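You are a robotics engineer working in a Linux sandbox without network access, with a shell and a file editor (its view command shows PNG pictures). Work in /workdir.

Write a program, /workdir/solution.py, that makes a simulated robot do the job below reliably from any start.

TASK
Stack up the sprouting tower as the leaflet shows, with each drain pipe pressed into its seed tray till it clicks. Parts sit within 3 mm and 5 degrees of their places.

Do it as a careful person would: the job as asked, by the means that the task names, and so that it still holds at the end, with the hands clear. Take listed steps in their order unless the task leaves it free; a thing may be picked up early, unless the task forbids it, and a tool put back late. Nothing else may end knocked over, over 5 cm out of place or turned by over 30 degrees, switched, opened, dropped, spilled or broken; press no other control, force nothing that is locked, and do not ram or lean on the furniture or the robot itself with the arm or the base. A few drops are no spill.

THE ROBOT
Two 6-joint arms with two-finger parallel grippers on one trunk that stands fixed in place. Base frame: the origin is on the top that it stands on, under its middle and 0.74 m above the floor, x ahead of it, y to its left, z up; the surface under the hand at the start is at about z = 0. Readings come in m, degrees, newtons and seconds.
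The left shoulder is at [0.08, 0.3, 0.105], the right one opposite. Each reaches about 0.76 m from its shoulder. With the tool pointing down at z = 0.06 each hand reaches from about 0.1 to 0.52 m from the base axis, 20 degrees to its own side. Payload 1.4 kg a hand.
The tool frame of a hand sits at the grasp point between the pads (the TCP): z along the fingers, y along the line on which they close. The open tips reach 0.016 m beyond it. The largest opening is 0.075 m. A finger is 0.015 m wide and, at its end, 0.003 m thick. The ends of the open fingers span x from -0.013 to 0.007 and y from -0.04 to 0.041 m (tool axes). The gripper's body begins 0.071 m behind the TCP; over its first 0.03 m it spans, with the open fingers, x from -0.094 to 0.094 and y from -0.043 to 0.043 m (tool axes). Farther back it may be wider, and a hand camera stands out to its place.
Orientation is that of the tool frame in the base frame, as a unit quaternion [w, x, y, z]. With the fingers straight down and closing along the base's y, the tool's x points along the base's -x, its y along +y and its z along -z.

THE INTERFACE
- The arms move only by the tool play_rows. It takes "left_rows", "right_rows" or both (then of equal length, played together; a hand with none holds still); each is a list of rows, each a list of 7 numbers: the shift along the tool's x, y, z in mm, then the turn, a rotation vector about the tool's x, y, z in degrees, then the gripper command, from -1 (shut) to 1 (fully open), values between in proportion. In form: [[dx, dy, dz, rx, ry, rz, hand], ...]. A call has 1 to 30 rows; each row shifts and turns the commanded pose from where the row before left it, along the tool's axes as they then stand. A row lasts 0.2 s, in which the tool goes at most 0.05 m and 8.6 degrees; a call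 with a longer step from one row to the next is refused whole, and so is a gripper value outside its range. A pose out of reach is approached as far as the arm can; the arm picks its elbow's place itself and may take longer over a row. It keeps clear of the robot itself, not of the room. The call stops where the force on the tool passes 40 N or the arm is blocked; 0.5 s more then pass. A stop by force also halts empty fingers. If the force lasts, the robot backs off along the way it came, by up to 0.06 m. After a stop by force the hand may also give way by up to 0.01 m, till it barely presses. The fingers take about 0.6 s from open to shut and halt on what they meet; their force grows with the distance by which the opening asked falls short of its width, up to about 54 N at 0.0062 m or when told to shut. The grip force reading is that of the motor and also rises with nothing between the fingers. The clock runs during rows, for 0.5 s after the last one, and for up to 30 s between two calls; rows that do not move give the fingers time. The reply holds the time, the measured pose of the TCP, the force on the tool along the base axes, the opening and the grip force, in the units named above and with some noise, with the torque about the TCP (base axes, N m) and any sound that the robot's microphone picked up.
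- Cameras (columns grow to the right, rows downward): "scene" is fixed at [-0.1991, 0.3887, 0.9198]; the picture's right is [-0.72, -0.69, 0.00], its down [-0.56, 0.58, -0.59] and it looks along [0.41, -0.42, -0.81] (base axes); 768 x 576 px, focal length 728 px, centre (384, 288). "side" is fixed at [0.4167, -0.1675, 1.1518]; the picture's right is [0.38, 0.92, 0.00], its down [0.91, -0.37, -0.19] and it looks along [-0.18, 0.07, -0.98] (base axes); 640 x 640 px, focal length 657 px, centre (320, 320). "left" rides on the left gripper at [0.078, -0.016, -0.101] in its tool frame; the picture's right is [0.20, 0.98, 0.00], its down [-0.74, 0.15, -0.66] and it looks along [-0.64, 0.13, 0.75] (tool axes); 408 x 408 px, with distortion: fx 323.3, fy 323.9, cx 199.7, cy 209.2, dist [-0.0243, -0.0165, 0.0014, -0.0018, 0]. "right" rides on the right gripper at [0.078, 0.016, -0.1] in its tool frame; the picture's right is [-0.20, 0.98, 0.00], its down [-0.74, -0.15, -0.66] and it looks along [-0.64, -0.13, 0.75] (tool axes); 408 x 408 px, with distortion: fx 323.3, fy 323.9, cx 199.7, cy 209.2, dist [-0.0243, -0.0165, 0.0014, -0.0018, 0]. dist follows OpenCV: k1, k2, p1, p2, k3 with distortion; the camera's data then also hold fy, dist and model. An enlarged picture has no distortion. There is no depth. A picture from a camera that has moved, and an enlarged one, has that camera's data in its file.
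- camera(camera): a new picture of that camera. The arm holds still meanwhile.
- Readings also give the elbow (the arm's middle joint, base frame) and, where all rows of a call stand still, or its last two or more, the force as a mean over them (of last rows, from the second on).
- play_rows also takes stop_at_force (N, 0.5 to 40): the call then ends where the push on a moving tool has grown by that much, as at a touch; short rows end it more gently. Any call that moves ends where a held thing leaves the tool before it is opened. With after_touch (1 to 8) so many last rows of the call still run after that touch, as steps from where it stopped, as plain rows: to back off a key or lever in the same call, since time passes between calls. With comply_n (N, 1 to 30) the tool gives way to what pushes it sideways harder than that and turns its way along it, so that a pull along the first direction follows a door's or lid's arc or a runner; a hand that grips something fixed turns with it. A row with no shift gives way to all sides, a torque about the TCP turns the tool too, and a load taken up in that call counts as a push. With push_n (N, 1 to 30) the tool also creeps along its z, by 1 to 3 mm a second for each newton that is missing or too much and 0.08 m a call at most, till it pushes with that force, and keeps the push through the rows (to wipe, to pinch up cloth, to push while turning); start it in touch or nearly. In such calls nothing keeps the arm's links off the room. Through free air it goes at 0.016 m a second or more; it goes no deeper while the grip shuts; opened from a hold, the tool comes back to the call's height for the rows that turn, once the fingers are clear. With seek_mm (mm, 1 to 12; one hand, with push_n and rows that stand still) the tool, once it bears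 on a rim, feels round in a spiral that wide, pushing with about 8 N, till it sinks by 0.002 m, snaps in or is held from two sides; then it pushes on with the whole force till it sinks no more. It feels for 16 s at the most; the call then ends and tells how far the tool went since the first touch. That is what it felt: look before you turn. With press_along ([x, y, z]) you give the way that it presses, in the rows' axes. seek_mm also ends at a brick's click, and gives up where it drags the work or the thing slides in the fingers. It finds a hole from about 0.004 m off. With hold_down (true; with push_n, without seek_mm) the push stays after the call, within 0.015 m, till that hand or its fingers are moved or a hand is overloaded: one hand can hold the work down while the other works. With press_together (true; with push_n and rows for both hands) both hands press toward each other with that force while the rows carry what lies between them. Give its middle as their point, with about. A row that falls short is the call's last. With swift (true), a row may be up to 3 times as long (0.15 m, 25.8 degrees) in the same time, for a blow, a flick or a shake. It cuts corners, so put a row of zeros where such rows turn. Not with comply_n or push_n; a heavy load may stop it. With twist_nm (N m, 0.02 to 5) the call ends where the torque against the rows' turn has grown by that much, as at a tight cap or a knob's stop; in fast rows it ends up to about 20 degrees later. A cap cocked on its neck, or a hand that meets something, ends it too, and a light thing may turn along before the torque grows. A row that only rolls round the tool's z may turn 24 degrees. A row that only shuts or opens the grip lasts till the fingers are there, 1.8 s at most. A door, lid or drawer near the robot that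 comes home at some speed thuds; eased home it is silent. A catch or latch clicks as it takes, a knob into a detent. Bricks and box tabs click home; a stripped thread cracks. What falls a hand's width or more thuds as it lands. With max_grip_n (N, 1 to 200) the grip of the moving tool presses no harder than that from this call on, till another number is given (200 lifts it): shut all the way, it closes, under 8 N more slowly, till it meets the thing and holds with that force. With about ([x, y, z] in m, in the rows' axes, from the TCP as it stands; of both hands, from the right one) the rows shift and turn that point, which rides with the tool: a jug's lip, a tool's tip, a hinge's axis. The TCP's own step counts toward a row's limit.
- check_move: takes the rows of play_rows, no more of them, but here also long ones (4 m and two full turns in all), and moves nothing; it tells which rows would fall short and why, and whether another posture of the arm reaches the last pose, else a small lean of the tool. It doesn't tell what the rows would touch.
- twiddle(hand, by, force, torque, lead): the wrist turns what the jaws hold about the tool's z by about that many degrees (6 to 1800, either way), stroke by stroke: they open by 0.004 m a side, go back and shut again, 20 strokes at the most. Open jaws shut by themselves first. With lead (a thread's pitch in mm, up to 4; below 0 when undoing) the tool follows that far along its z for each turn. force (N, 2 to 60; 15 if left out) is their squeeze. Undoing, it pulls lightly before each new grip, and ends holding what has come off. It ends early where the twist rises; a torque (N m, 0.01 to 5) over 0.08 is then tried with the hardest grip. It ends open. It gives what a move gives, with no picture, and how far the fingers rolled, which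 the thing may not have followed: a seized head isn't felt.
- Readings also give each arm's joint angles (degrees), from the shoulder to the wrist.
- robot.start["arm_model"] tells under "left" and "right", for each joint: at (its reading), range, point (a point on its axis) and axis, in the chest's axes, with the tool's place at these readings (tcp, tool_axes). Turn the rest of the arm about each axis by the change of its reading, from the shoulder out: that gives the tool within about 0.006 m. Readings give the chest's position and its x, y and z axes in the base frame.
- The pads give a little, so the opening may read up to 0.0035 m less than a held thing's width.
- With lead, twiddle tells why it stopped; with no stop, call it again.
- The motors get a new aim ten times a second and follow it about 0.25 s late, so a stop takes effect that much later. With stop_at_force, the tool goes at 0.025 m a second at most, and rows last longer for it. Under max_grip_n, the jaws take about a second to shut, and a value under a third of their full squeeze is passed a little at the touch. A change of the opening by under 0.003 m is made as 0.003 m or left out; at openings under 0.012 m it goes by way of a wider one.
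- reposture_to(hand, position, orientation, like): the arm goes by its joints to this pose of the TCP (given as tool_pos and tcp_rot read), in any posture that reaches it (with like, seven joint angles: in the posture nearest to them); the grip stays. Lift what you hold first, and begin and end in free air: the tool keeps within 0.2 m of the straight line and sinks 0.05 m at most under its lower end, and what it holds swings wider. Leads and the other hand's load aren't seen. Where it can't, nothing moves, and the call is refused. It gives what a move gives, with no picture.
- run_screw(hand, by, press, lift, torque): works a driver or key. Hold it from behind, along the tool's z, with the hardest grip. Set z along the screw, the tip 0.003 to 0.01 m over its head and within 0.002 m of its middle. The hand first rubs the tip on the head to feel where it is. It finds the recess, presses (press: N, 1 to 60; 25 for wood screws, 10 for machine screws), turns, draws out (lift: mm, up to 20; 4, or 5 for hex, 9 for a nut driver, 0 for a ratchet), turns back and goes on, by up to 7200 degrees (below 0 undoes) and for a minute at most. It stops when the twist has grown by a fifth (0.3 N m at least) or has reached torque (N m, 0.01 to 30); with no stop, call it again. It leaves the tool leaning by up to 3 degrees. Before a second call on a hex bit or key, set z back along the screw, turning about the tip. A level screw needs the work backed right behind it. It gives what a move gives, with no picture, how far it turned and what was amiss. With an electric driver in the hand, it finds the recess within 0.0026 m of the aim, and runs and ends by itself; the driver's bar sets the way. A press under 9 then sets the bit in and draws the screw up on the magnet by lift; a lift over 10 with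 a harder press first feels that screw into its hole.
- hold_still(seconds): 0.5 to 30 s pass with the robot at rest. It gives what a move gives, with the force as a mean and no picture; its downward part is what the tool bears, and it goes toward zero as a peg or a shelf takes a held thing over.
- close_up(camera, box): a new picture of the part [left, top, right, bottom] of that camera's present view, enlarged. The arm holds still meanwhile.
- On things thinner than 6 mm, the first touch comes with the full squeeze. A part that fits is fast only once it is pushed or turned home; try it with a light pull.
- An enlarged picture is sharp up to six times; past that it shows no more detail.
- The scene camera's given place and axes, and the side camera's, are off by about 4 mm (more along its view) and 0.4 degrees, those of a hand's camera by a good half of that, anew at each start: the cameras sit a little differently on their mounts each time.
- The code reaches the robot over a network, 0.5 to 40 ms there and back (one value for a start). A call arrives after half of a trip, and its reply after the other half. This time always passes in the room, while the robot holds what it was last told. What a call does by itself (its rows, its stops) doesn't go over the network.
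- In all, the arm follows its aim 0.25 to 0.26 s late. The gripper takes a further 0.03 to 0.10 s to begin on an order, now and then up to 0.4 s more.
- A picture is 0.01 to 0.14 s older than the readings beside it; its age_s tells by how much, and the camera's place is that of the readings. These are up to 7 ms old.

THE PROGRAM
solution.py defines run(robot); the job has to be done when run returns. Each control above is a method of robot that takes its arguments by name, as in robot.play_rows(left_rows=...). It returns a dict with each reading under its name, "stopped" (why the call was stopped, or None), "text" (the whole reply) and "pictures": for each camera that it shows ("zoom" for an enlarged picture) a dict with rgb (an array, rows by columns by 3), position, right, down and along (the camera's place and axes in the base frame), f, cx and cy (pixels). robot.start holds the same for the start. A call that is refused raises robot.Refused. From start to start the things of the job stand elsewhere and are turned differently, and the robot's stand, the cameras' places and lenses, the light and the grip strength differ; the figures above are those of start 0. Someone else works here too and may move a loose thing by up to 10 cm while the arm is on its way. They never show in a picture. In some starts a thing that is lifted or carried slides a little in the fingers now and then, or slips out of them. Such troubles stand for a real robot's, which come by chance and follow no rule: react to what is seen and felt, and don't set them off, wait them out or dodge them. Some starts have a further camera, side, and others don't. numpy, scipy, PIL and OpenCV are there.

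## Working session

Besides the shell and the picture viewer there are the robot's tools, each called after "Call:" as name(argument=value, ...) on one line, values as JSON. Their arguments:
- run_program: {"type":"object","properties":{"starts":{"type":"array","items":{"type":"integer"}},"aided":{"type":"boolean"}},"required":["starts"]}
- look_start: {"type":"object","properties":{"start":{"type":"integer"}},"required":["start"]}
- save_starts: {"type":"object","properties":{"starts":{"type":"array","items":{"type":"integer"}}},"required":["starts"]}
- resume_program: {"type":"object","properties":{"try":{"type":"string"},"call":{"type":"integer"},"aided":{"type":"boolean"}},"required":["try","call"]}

Start 0 reads:
time_s: 0.0
left_tool_pos: [0.397, 0.2933, 0.1127]
left_tcp_rot: [-0.006, -0.004, 1.0, -0.008]
left_ft_force: [-0.9, -1.1, -0.3]
left_torque: [-0.03, 0.03, 0.04]
left_grip_width: 0.0749
left_gripper_force: 0.0
left_joint angles: [0.6, 25.1, 0.0, 76.8, 78.8, 89.1, 0.9]
left_elbow: [0.192, 0.2991, 0.344]
right_tool_pos: [0.3982, -0.2943, 0.1211]
right_tcp_rot: [-0.01, 0.003, 1.0, 0.006]
right_ft_force: [1.0, 0.4, 0.3]
right_torque: [0.0, 0.01, -0.03]
right_grip_width: 0.0749
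right_gripper_force: 0.1
right_joint angles: [0.5, 25.9, 0.0, 73.7, 81.5, 89.3, 0.8]
right_elbow: [0.1951, -0.2991, 0.3421]
chest position: [-0.0, 0.0, 0.105]
chest axes: [[1.0, 0.0, 0.0], [0.0, 1.0, 0.0], [0.0, 0.0, 1.0]]
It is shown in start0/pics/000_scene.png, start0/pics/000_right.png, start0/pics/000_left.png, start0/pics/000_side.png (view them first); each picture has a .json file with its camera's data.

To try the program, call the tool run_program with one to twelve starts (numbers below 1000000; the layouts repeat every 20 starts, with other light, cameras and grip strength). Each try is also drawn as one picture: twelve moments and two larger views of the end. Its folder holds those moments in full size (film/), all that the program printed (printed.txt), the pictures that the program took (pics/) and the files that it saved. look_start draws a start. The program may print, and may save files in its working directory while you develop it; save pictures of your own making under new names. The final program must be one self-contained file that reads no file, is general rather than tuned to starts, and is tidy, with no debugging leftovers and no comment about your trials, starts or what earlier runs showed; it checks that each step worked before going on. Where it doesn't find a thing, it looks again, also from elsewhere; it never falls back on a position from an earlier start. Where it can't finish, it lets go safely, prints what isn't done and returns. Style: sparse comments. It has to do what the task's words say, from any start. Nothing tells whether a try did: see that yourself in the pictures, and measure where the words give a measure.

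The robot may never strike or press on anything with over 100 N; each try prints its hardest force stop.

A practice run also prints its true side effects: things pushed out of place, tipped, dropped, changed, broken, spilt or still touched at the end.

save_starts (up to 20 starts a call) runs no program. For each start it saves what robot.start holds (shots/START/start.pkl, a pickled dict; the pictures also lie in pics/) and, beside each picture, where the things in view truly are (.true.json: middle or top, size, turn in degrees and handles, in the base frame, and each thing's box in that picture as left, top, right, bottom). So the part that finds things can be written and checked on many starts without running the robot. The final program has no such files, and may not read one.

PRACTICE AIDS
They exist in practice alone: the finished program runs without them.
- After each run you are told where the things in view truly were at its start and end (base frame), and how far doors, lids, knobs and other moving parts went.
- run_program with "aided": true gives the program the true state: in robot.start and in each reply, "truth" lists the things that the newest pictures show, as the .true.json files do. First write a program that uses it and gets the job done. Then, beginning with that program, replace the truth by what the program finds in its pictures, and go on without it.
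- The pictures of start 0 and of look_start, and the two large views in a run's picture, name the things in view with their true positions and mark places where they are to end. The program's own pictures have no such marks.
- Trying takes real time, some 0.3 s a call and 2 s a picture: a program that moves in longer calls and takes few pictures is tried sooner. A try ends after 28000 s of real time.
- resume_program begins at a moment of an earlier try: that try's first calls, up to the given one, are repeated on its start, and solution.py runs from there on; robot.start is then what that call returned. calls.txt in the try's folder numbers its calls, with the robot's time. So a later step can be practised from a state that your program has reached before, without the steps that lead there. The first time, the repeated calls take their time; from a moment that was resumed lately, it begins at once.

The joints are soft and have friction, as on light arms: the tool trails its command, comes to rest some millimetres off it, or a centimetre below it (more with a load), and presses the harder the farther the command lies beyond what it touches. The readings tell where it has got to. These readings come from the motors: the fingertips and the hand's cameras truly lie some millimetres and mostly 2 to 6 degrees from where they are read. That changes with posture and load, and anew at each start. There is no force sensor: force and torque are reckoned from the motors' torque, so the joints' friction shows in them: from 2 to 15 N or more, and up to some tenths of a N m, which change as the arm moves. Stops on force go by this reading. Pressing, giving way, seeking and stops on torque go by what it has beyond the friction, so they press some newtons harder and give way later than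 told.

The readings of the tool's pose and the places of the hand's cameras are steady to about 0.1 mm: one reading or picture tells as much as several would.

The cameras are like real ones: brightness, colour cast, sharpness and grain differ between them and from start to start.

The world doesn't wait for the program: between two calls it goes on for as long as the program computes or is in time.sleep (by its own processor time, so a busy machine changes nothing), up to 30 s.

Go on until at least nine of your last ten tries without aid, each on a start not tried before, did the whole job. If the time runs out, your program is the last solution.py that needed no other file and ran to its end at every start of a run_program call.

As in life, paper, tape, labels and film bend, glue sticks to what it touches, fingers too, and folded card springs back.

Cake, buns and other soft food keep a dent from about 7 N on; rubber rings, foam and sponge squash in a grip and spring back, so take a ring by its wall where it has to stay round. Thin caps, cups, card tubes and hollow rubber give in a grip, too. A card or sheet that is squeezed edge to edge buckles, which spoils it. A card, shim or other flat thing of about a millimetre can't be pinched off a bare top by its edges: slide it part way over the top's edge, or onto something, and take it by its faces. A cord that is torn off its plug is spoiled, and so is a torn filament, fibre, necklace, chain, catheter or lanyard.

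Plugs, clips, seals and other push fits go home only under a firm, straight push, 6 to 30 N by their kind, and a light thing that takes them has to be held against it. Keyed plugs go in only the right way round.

```bash
cd /workdir; ls -laR . | head -50; cat start0/pics/*.json; nproc; free -g; python3 -V
```

```text
.:
total 16
drwxr-xr-x  4 agent agent 4096 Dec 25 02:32 .
drwxr-xr-x 22 root  root  4096 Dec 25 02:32 ..
drwxr-xr-x  2 agent agent 4096 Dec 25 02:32 pics
drwxr-xr-x  3 agent agent 4096 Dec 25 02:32 start0

./pics:
total 8
drwxr-xr-x 2 agent agent 4096 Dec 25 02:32 .
drwxr-xr-x 4 agent agent 4096 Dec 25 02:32 ..

./start0:
total 12
drwxr-xr-x 3 agent agent 4096 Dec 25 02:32 .
drwxr-xr-x 4 agent agent 4096 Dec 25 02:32 ..
drwxr-xr-x 2 agent agent 4096 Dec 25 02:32 pics

./start0/pics:
total 1756
drwxr-xr-x 2 agent agent   4096 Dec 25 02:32 .
drwxr-xr-x 3 agent agent   4096 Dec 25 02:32 ..
-rw-r--r-- 1 agent agent    279 Jan  1  1970 000_left.json
-rw-r--r-- 1 agent agent 189741 Jan  1  1970 000_left.png
-rw-r--r-- 1 agent agent    279 Jan  1  1970 000_right.json
-rw-r--r-- 1 agent agent 202533 Jan  1  1970 000_right.png
-rw-r--r-- 1 agent agent    199 Jan  1  1970 000_scene.json
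-rw-r--r-- 1 agent agent 692905 Jan  1  1970 000_scene.png
-rw-r--r-- 1 agent agent    197 Jan  1  1970 000_side.json
-rw-r--r-- 1 agent agent 677078 Jan  1  1970 000_side.png
{"position": [0.3208, 0.2776, 0.2133], "right": [-0.2091, 0.9778, -0.0117], "down": [0.7452, 0.1671, 0.6457], "along": [0.6333, 0.1263, -0.7635], "f": 323.3, "cx": 199.7, "cy": 209.2, "fy": 323.9, "dist": [-0.0243, -0.0165, 0.0014, -0.0018, 0], "model": "radial", "age_s": 0.123}{"position": [0.3218, -0.2799, 0.2231], "right": [0.2077, 0.9781, 0.0096], "down": [0.7508, -0.1657, 0.6394], "along": [0.627, -0.1256, -0.7689], "f": 323.3, "cx": 199.7, "cy": 209.2, "fy": 323.9, "dist": [-0.0243, -0.0165, 0.0014, -0.0018, 0], "model": "radial", "age_s": 0.118}{"position": [-0.1991, 0.3887, 0.9198], "right": [-0.7205, -0.6934, 0.0], "down": [-0.562, 0.5839, -0.5858], "along": [0.4062, -0.4221, -0.8104], "f": 728.1, "cx": 384.0, "cy": 288.0, "age_s": 0.119}{"position": [0.4167, -0.1675, 1.1518], "right": [0.3809, 0.9246, 0.0], "down": [0.9071, -0.3736, -0.1938], "along": [-0.1792, 0.0738, -0.981], "f": 656.6, "cx": 320.0, "cy": 320.0, "age_s": 0.091}2
               total        used        free      shared  buff/cache   available
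Mem:               3           0           3           0           0           3
Swap:              0           0           0
Python 3.13.15
```

View /workdir/start0/pics/000_scene.png

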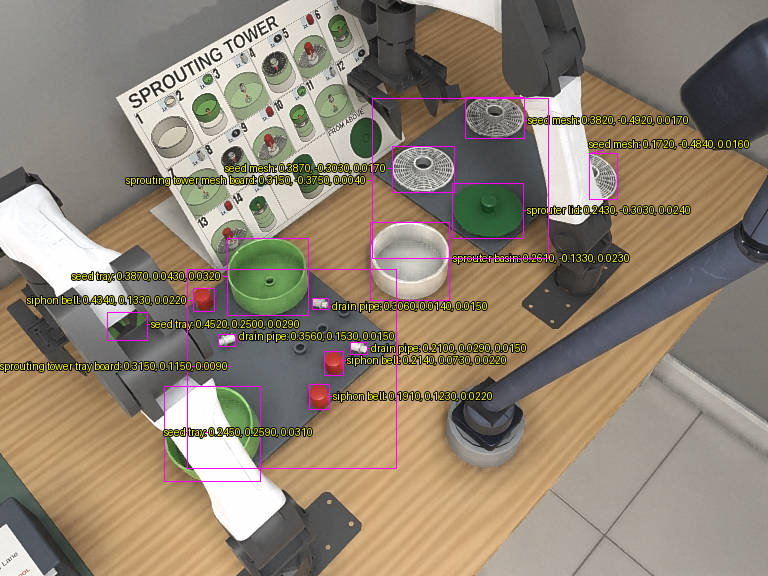

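View /workdir/start0/pics/000_side.png

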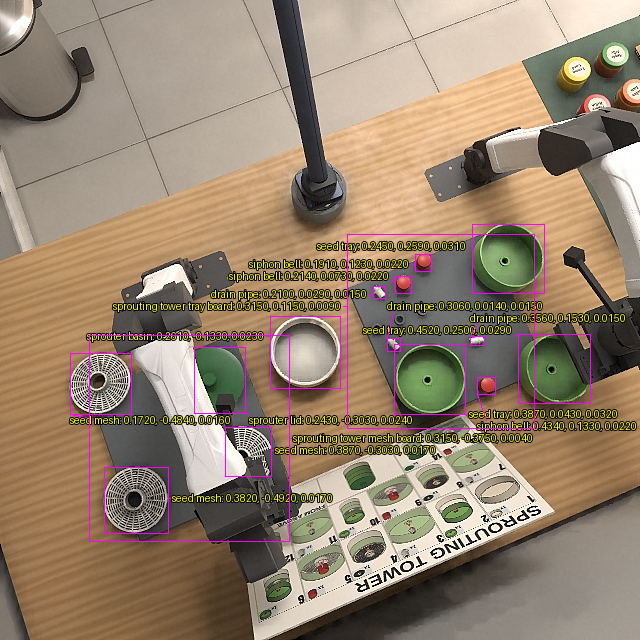

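View /workdir/start0/pics/000_left.png

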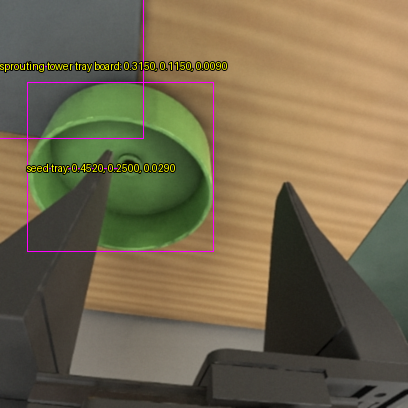

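View /workdir/start0/pics/000_right.png

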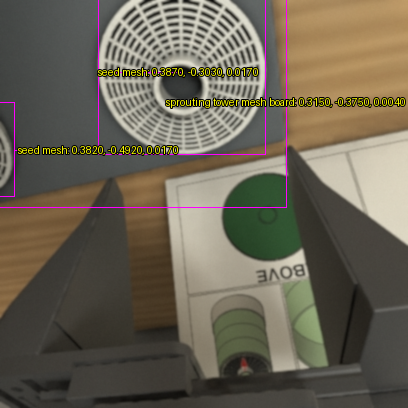

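Call:
save_starts(starts=[0,1,2,3,4,5,6,7,8,9,10,11,12,13,14,15,16,17,18,19])

```text
shots/0: start.pkl, pics/000_scene.true.json, pics/000_right.true.json, pics/000_left.true.json, pics/000_side.true.json
shots/1: start.pkl, pics/000_scene.true.json, pics/000_right.true.json, pics/000_left.true.json, pics/000_side.true.json
shots/2: start.pkl, pics/000_scene.true.json, pics/000_right.true.json, pics/000_left.true.json, pics/000_side.true.json
shots/3: start.pkl, pics/000_scene.true.json, pics/000_right.true.json, pics/000_left.true.json, pics/000_side.true.json
shots/4: start.pkl, pics/000_scene.true.json, pics/000_right.true.json, pics/000_left.true.json, pics/000_side.true.json
shots/5: start.pkl, pics/000_scene.true.json, pics/000_right.true.json, pics/000_left.true.json, pics/000_side.true.json
shots/6: start.pkl, pics/000_scene.true.json, pics/000_right.true.json, pics/000_left.true.json, pics/000_side.true.json
shots/7: start.pkl, pics/000_scene.true.json, pics/000_right.true.json, pics/000_left.true.json, pics/000_side.true.json
shots/8: start.pkl, pics/000_scene.true.json, pics/000_right.true.json, pics/000_left.true.json, pics/000_side.true.json
shots/9: start.pkl, pics/000_scene.true.json, pics/000_right.true.json, pics/000_left.true.json, pics/000_side.true.json
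shots/10: start.pkl, pics/000_scene.true.json, pics/000_right.true.json, pics/000_left.true.json, pics/000_side.true.json
shots/11: start.pkl, pics/000_scene.true.json, pics/000_right.true.json, pics/000_left.true.json, pics/000_side.true.json
shots/12: start.pkl, pics/000_scene.true.json, pics/000_right.true.json, pics/000_left.true.json, pics/000_side.true.json
shots/13: start.pkl, pics/000_scene.true.json, pics/000_right.true.json, pics/000_left.true.json, pics/000_side.true.json
shots/14: start.pkl, pics/000_scene.true.json, pics/000_right.true.json, pics/000_left.true.json, pics/000_side.true.json
shots/15: start.pkl, pics/000_scene.true.json, pics/000_right.true.json, pics/000_left.true.json, pics/000_side.true.json
shots/16: start.pkl, pics/000_scene.true.json, pics/000_right.true.json, pics/000_left.true.json, pics/000_side.true.json
shots/17: start.pkl, pics/000_scene.true.json, pics/000_right.true.json, pics/000_left.true.json, pics/000_side.true.json
shots/18: start.pkl, pics/000_scene.true.json, pics/000_right.true.json, pics/000_left.true.json, pics/000_side.true.json
shots/19: start.pkl, pics/000_scene.true.json, pics/000_right.true.json, pics/000_left.true.json, pics/000_side.true.json
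```

```bash
cd /workdir; ls -R shots | head -40; cat shots/0/pics/*.true.json
```

```text
shots:
0
1
10
11
12
13
14
15
16
17
18
19
2
3
4
5
6
7
8
9

shots/0:
pics
start.pkl

shots/0/pics:
000_left.json
000_left.png
000_left.true.json
000_right.json
000_right.png
000_right.true.json
000_scene.json
000_scene.png
000_scene.true.json
000_side.json
000_side.png
000_side.true.json

{"time_s": 0.0, "things": [{"name": "sprouter basin", "centre": [0.261, -0.133, 0.023], "size": [0.12, 0.12, 0.046], "yaw": -29.0, "tilt": 0, "foot_top_z": [0.0, 0.046]}, {"name": "seed tray", "centre": [0.245, 0.259, 0.031], "size": [0.116, 0.116, 0.048], "yaw": 52.0, "tilt": 8, "foot_top_z": [-0.004, 0.066]}, {"name": "seed mesh", "centre": [0.387, -0.303, 0.017], "size": [0.107, 0.107, 0.018], "yaw": -90.0, "tilt": 0, "foot_top_z": [0.008, 0.026]}, {"name": "siphon bell", "centre": [0.191, 0.123, 0.022], "size": [0.026, 0.026, 0.027], "yaw": -147.0, "tilt": 0, "foot_top_z": [0.008, 0.035]}, {"name": "seed tray", "centre": [0.452, 0.25, 0.029], "size": [0.116, 0.116, 0.048], "yaw": 93.0, "tilt": 5, "foot_top_z": [-0.003, 0.06], "box": [27, 82, 213, 251]}, {"name": "seed mesh", "centre": [0.382, -0.492, 0.017], "size": [0.107, 0.107, 0.018], "yaw": -115.0, "tilt": 0, "foot_top_z": [0.008, 0.026]}, {"name": "siphon bell", "centre": [0.214, 0.073, 0.022], "size": [0.026, 0.026, 0.027], "yaw": -138.0, "tilt": 0, "foot_top_z": [0.008, 0.035]}, {"name": "seed tray", "centre": [0.387, 0.043, 0.032], "size": [0.116, 0.116, 0.048], "yaw": -90.0, "tilt": 0, "foot_top_z": [0.008, 0.056]}, {"name": "seed mesh", "centre": [0.172, -0.484, 0.016], "size": [0.107, 0.107, 0.018], "yaw": -130.0, "tilt": 8, "foot_top_z": [-0.003, 0.035]}, {"name": "siphon bell", "centre": [0.434, 0.133, 0.022], "size": [0.026, 0.026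, 0.027], "yaw": 91.0, "tilt": 0, "foot_top_z": [0.008, 0.035]}, {"name": "sprouter lid", "centre": [0.243, -0.303, 0.024], "size": [0.116, 0.116, 0.032], "yaw": -90.0, "tilt": 0, "foot_top_z": [0.008, 0.04]}, {"name": "drain pipe", "centre": [0.21, 0.029, 0.015], "size": [0.016, 0.016, 0.023], "yaw": -40.0, "tilt": 98, "foot_top_z": [0.004, 0.027]}, {"name": "drain pipe", "centre": [0.356, 0.153, 0.015], "size": [0.016, 0.016, 0.023], "yaw": -44.0, "tilt": 98, "foot_top_z": [0.004, 0.027]}, {"name": "drain pipe", "centre": [0.306, 0.014, 0.015], "size": [0.016, 0.016, 0.023], "yaw": -38.0, "tilt": 98, "foot_top_z": [0.004, 0.027]}, {"name": "sprouting tower mesh board", "centre": [0.315, -0.375, 0.004], "size": [0.27, 0.27, 0.008], "yaw": -90.0, "tilt": 0, "foot_top_z": [0.0, 0.008]}, {"name": "sprouting tower tray board", "centre": [0.315, 0.115, 0.009], "size": [0.27, 0.27, 0.017], "yaw": -90.0, "tilt": 0, "foot_top_z": [0.0, 0.017], "box": [-16, -6, 143, 138]}]}{"time_s": 0.0, "things": [{"name": "sprouter basin", "centre": [0.261, -0.133, 0.023], "size": [0.12, 0.12, 0.046], "yaw": -29.0, "tilt": 0, "foot_top_z": [0.0, 0.046]}, {"name": "seed tray", "centre": [0.245, 0.259, 0.031], "size": [0.116, 0.116, 0.048], "yaw": 52.0, "tilt": 8, "foot_top_z": [-0.004, 0.066]}, {"name": "seed mesh", "centre": [0.387, -0.303, 0.017], "size": [0.107, 0.107, 0.018], "yaw": -90.0, "tilt": 0, "foot_top_z": [0.008, 0.026], "box": [98, -6, 265, 154]}, {"name": "siphon bell", "centre": [0.191, 0.123, 0.022], "size": [0.026, 0.026, 0.027], "yaw": -147.0, "tilt": 0, "foot_top_z": [0.008, 0.035]}, {"name": "seed tray", "centre": [0.452, 0.25, 0.029], "size": [0.116, 0.116, 0.048], "yaw": 93.0, "tilt": 5, "foot_top_z": [-0.003, 0.06]}, {"name": "seed mesh", "centre": [0.382, -0.492, 0.017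], "size": [0.107, 0.107, 0.018], "yaw": -115.0, "tilt": 0, "foot_top_z": [0.008, 0.026], "box": [-17, 102, 14, 196]}, {"name": "siphon bell", "centre": [0.214, 0.073, 0.022], "size": [0.026, 0.026, 0.027], "yaw": -138.0, "tilt": 0, "foot_top_z": [0.008, 0.035]}, {"name": "seed tray", "centre": [0.387, 0.043, 0.032], "size": [0.116, 0.116, 0.048], "yaw": -90.0, "tilt": 0, "foot_top_z": [0.008, 0.056]}, {"name": "seed mesh", "centre": [0.172, -0.484, 0.016], "size": [0.107, 0.107, 0.018], "yaw": -130.0, "tilt": 8, "foot_top_z": [-0.003, 0.035]}, {"name": "siphon bell", "centre": [0.434, 0.133, 0.022], "size": [0.026, 0.026, 0.027], "yaw": 91.0, "tilt": 0, "foot_top_z": [0.008, 0.035]}, {"name": "sprouter lid", "centre": [0.243, -0.303, 0.024], "size": [0.116, 0.116, 0.032], "yaw": -90.0, "tilt": 0, "foot_top_z": [0.008, 0.04]}, {"name": "drain pipe", "centre": [0.21, 0.029, 0.015], "size": [0.016, 0.016, 0.023], "yaw": -40.0, "tilt": 98, "foot_top_z": [0.004, 0.027]}, {"name": "drain pipe", "centre": [0.356, 0.153, 0.015], "size": [0.016, 0.016, 0.023], "yaw": -44.0, "tilt": 98, "foot_top_z": [0.004, 0.027]}, {"name": "drain pipe", "centre": [0.306, 0.014, 0.015], "size": [0.016, 0.016, 0.023], "yaw": -38.0, "tilt": 98, "foot_top_z": [0.004, 0.027]}, {"name": "sprouting tower mesh board", "centre": [0.315, -0.375, 0.004], "size": [0.27, 0.27, 0.008], "yaw": -90.0, "tilt": 0, "foot_top_z": [0.0, 0.008], "box": [-17, -6, 286, 207]}, {"name": "sprouting tower tray board", "centre": [0.315, 0.115, 0.009], "size": [0.27, 0.27, 0.017], "yaw": -90.0, "tilt": 0, "foot_top_z": [0.0, 0.017]}]}{"time_s": 0.0, "things": [{"name": "sprouter basin", "centre": [0.261, -0.133, 0.023], "size": [0.12, 0.12, 0.046], "yaw": -29.0, "tilt": 0, "foot_top_z": [0.0, 0.046], "box": [370, 222, 449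, 300]}, {"name": "seed tray", "centre": [0.245, 0.259, 0.031], "size": [0.116, 0.116, 0.048], "yaw": 52.0, "tilt": 8, "foot_top_z": [-0.004, 0.066], "box": [164, 386, 260, 481]}, {"name": "seed mesh", "centre": [0.387, -0.303, 0.017], "size": [0.107, 0.107, 0.018], "yaw": -90.0, "tilt": 0, "foot_top_z": [0.008, 0.026], "box": [392, 146, 454, 192]}, {"name": "siphon bell", "centre": [0.191, 0.123, 0.022], "size": [0.026, 0.026, 0.027], "yaw": -147.0, "tilt": 0, "foot_top_z": [0.008, 0.035], "box": [309, 384, 329, 409]}, {"name": "seed tray", "centre": [0.452, 0.25, 0.029], "size": [0.116, 0.116, 0.048], "yaw": 93.0, "tilt": 5, "foot_top_z": [-0.003, 0.06], "box": [107, 312, 147, 340]}, {"name": "seed mesh", "centre": [0.382, -0.492, 0.017], "size": [0.107, 0.107, 0.018], "yaw": -115.0, "tilt": 0, "foot_top_z": [0.008, 0.026], "box": [465, 97, 524, 138]}, {"name": "siphon bell", "centre": [0.214, 0.073, 0.022], "size": [0.026, 0.026, 0.027], "yaw": -138.0, "tilt": 0, "foot_top_z": [0.008, 0.035], "box": [324, 351, 343, 375]}, {"name": "seed tray", "centre": [0.387, 0.043, 0.032], "size": [0.116, 0.116, 0.048], "yaw": -90.0, "tilt": 0, "foot_top_z": [0.008, 0.056], "box": [227, 238, 308, 315]}, {"name": "seed mesh", "centre": [0.172, -0.484, 0.016], "size": [0.107, 0.107, 0.018], "yaw": -130.0, "tilt": 8, "foot_top_z": [-0.003, 0.035], "box": [589, 153, 617, 199]}, {"name": "siphon bell", "centre": [0.434, 0.133, 0.022], "size": [0.026, 0.026, 0.027], "yaw": 91.0, "tilt": 0, "foot_top_z": [0.008, 0.035], "box": [193, 288, 214, 311]}, {"name": "sprouter lid", "centre": [0.243, -0.303, 0.024], "size": [0.116, 0.116, 0.032], "yaw": -90.0, "tilt": 0, "foot_top_z": [0.008, 0.04], "box": [452, 183, 523, 238]}, {"name": "drain pipe", "centre": [0.21, 0.029, 0.015], "size": [0.016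, 0.016, 0.023], "yaw": -40.0, "tilt": 98, "foot_top_z": [0.004, 0.027], "box": [350, 342, 367, 354]}, {"name": "drain pipe", "centre": [0.356, 0.153, 0.015], "size": [0.016, 0.016, 0.023], "yaw": -44.0, "tilt": 98, "foot_top_z": [0.004, 0.027], "box": [218, 334, 235, 346]}, {"name": "drain pipe", "centre": [0.306, 0.014, 0.015], "size": [0.016, 0.016, 0.023], "yaw": -38.0, "tilt": 98, "foot_top_z": [0.004, 0.027], "box": [312, 298, 328, 309]}, {"name": "sprouting tower mesh board", "centre": [0.315, -0.375, 0.004], "size": [0.27, 0.27, 0.008], "yaw": -90.0, "tilt": 0, "foot_top_z": [0.0, 0.008], "box": [372, 98, 548, 258]}, {"name": "sprouting tower tray board", "centre": [0.315, 0.115, 0.009], "size": [0.27, 0.27, 0.017], "yaw": -90.0, "tilt": 0, "foot_top_z": [0.0, 0.017], "box": [187, 269, 396, 468]}]}{"time_s": 0.0, "things": [{"name": "sprouter basin", "centre": [0.261, -0.133, 0.023], "size": [0.12, 0.12, 0.046], "yaw": -29.0, "tilt": 0, "foot_top_z": [0.0, 0.046], "box": [270, 316, 340, 388]}, {"name": "seed tray", "centre": [0.245, 0.259, 0.031], "size": [0.116, 0.116, 0.048], "yaw": 52.0, "tilt": 8, "foot_top_z": [-0.004, 0.066], "box": [472, 224, 544, 293]}, {"name": "seed mesh", "centre": [0.387, -0.303, 0.017], "size": [0.107, 0.107, 0.018], "yaw": -90.0, "tilt": 0, "foot_top_z": [0.008, 0.026], "box": [225, 427, 271, 476]}, {"name": "siphon bell", "centre": [0.191, 0.123, 0.022], "size": [0.026, 0.026, 0.027], "yaw": -147.0, "tilt": 0, "foot_top_z": [0.008, 0.035], "box": [415, 254, 431, 271]}, {"name": "seed tray", "centre": [0.452, 0.25, 0.029], "size": [0.116, 0.116, 0.048], "yaw": 93.0, "tilt": 5, "foot_top_z": [-0.003, 0.06], "box": [518, 334, 590, 403]}, {"name": "seed mesh", "centre": [0.382, -0.492, 0.017], "size": [0.107, 0.107, 0.018], "yaw": -115.0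, "tilt": 0, "foot_top_z": [0.008, 0.026], "box": [104, 467, 168, 533]}, {"name": "siphon bell", "centre": [0.214, 0.073, 0.022], "size": [0.026, 0.026, 0.027], "yaw": -138.0, "tilt": 0, "foot_top_z": [0.008, 0.035], "box": [395, 276, 411, 293]}, {"name": "seed tray", "centre": [0.387, 0.043, 0.032], "size": [0.116, 0.116, 0.048], "yaw": -90.0, "tilt": 0, "foot_top_z": [0.008, 0.056], "box": [394, 344, 465, 414]}, {"name": "seed mesh", "centre": [0.172, -0.484, 0.016], "size": [0.107, 0.107, 0.018], "yaw": -130.0, "tilt": 8, "foot_top_z": [-0.003, 0.035], "box": [70, 353, 131, 414]}, {"name": "siphon bell", "centre": [0.434, 0.133, 0.022], "size": [0.026, 0.026, 0.027], "yaw": 91.0, "tilt": 0, "foot_top_z": [0.008, 0.035], "box": [477, 377, 495, 394]}, {"name": "sprouter lid", "centre": [0.243, -0.303, 0.024], "size": [0.116, 0.116, 0.032], "yaw": -90.0, "tilt": 0, "foot_top_z": [0.008, 0.04], "box": [194, 347, 245, 413]}, {"name": "drain pipe", "centre": [0.21, 0.029, 0.015], "size": [0.016, 0.016, 0.023], "yaw": -40.0, "tilt": 98, "foot_top_z": [0.004, 0.027], "box": [373, 286, 385, 298]}, {"name": "drain pipe", "centre": [0.356, 0.153, 0.015], "size": [0.016, 0.016, 0.023], "yaw": -44.0, "tilt": 98, "foot_top_z": [0.004, 0.027], "box": [470, 336, 484, 345]}, {"name": "drain pipe", "centre": [0.306, 0.014, 0.015], "size": [0.016, 0.016, 0.023], "yaw": -38.0, "tilt": 98, "foot_top_z": [0.004, 0.027], "box": [387, 338, 400, 351]}, {"name": "sprouting tower mesh board", "centre": [0.315, -0.375, 0.004], "size": [0.27, 0.27, 0.008], "yaw": -90.0, "tilt": 0, "foot_top_z": [0.0, 0.008], "box": [89, 335, 289, 541]}, {"name": "sprouting tower tray board", "centre": [0.315, 0.115, 0.009], "size": [0.27, 0.27, 0.017], "yaw": -90.0, "tilt": 0, "foot_top_z": [0.0, 0.017], "box": [347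, 234, 534, 428]}]}
```

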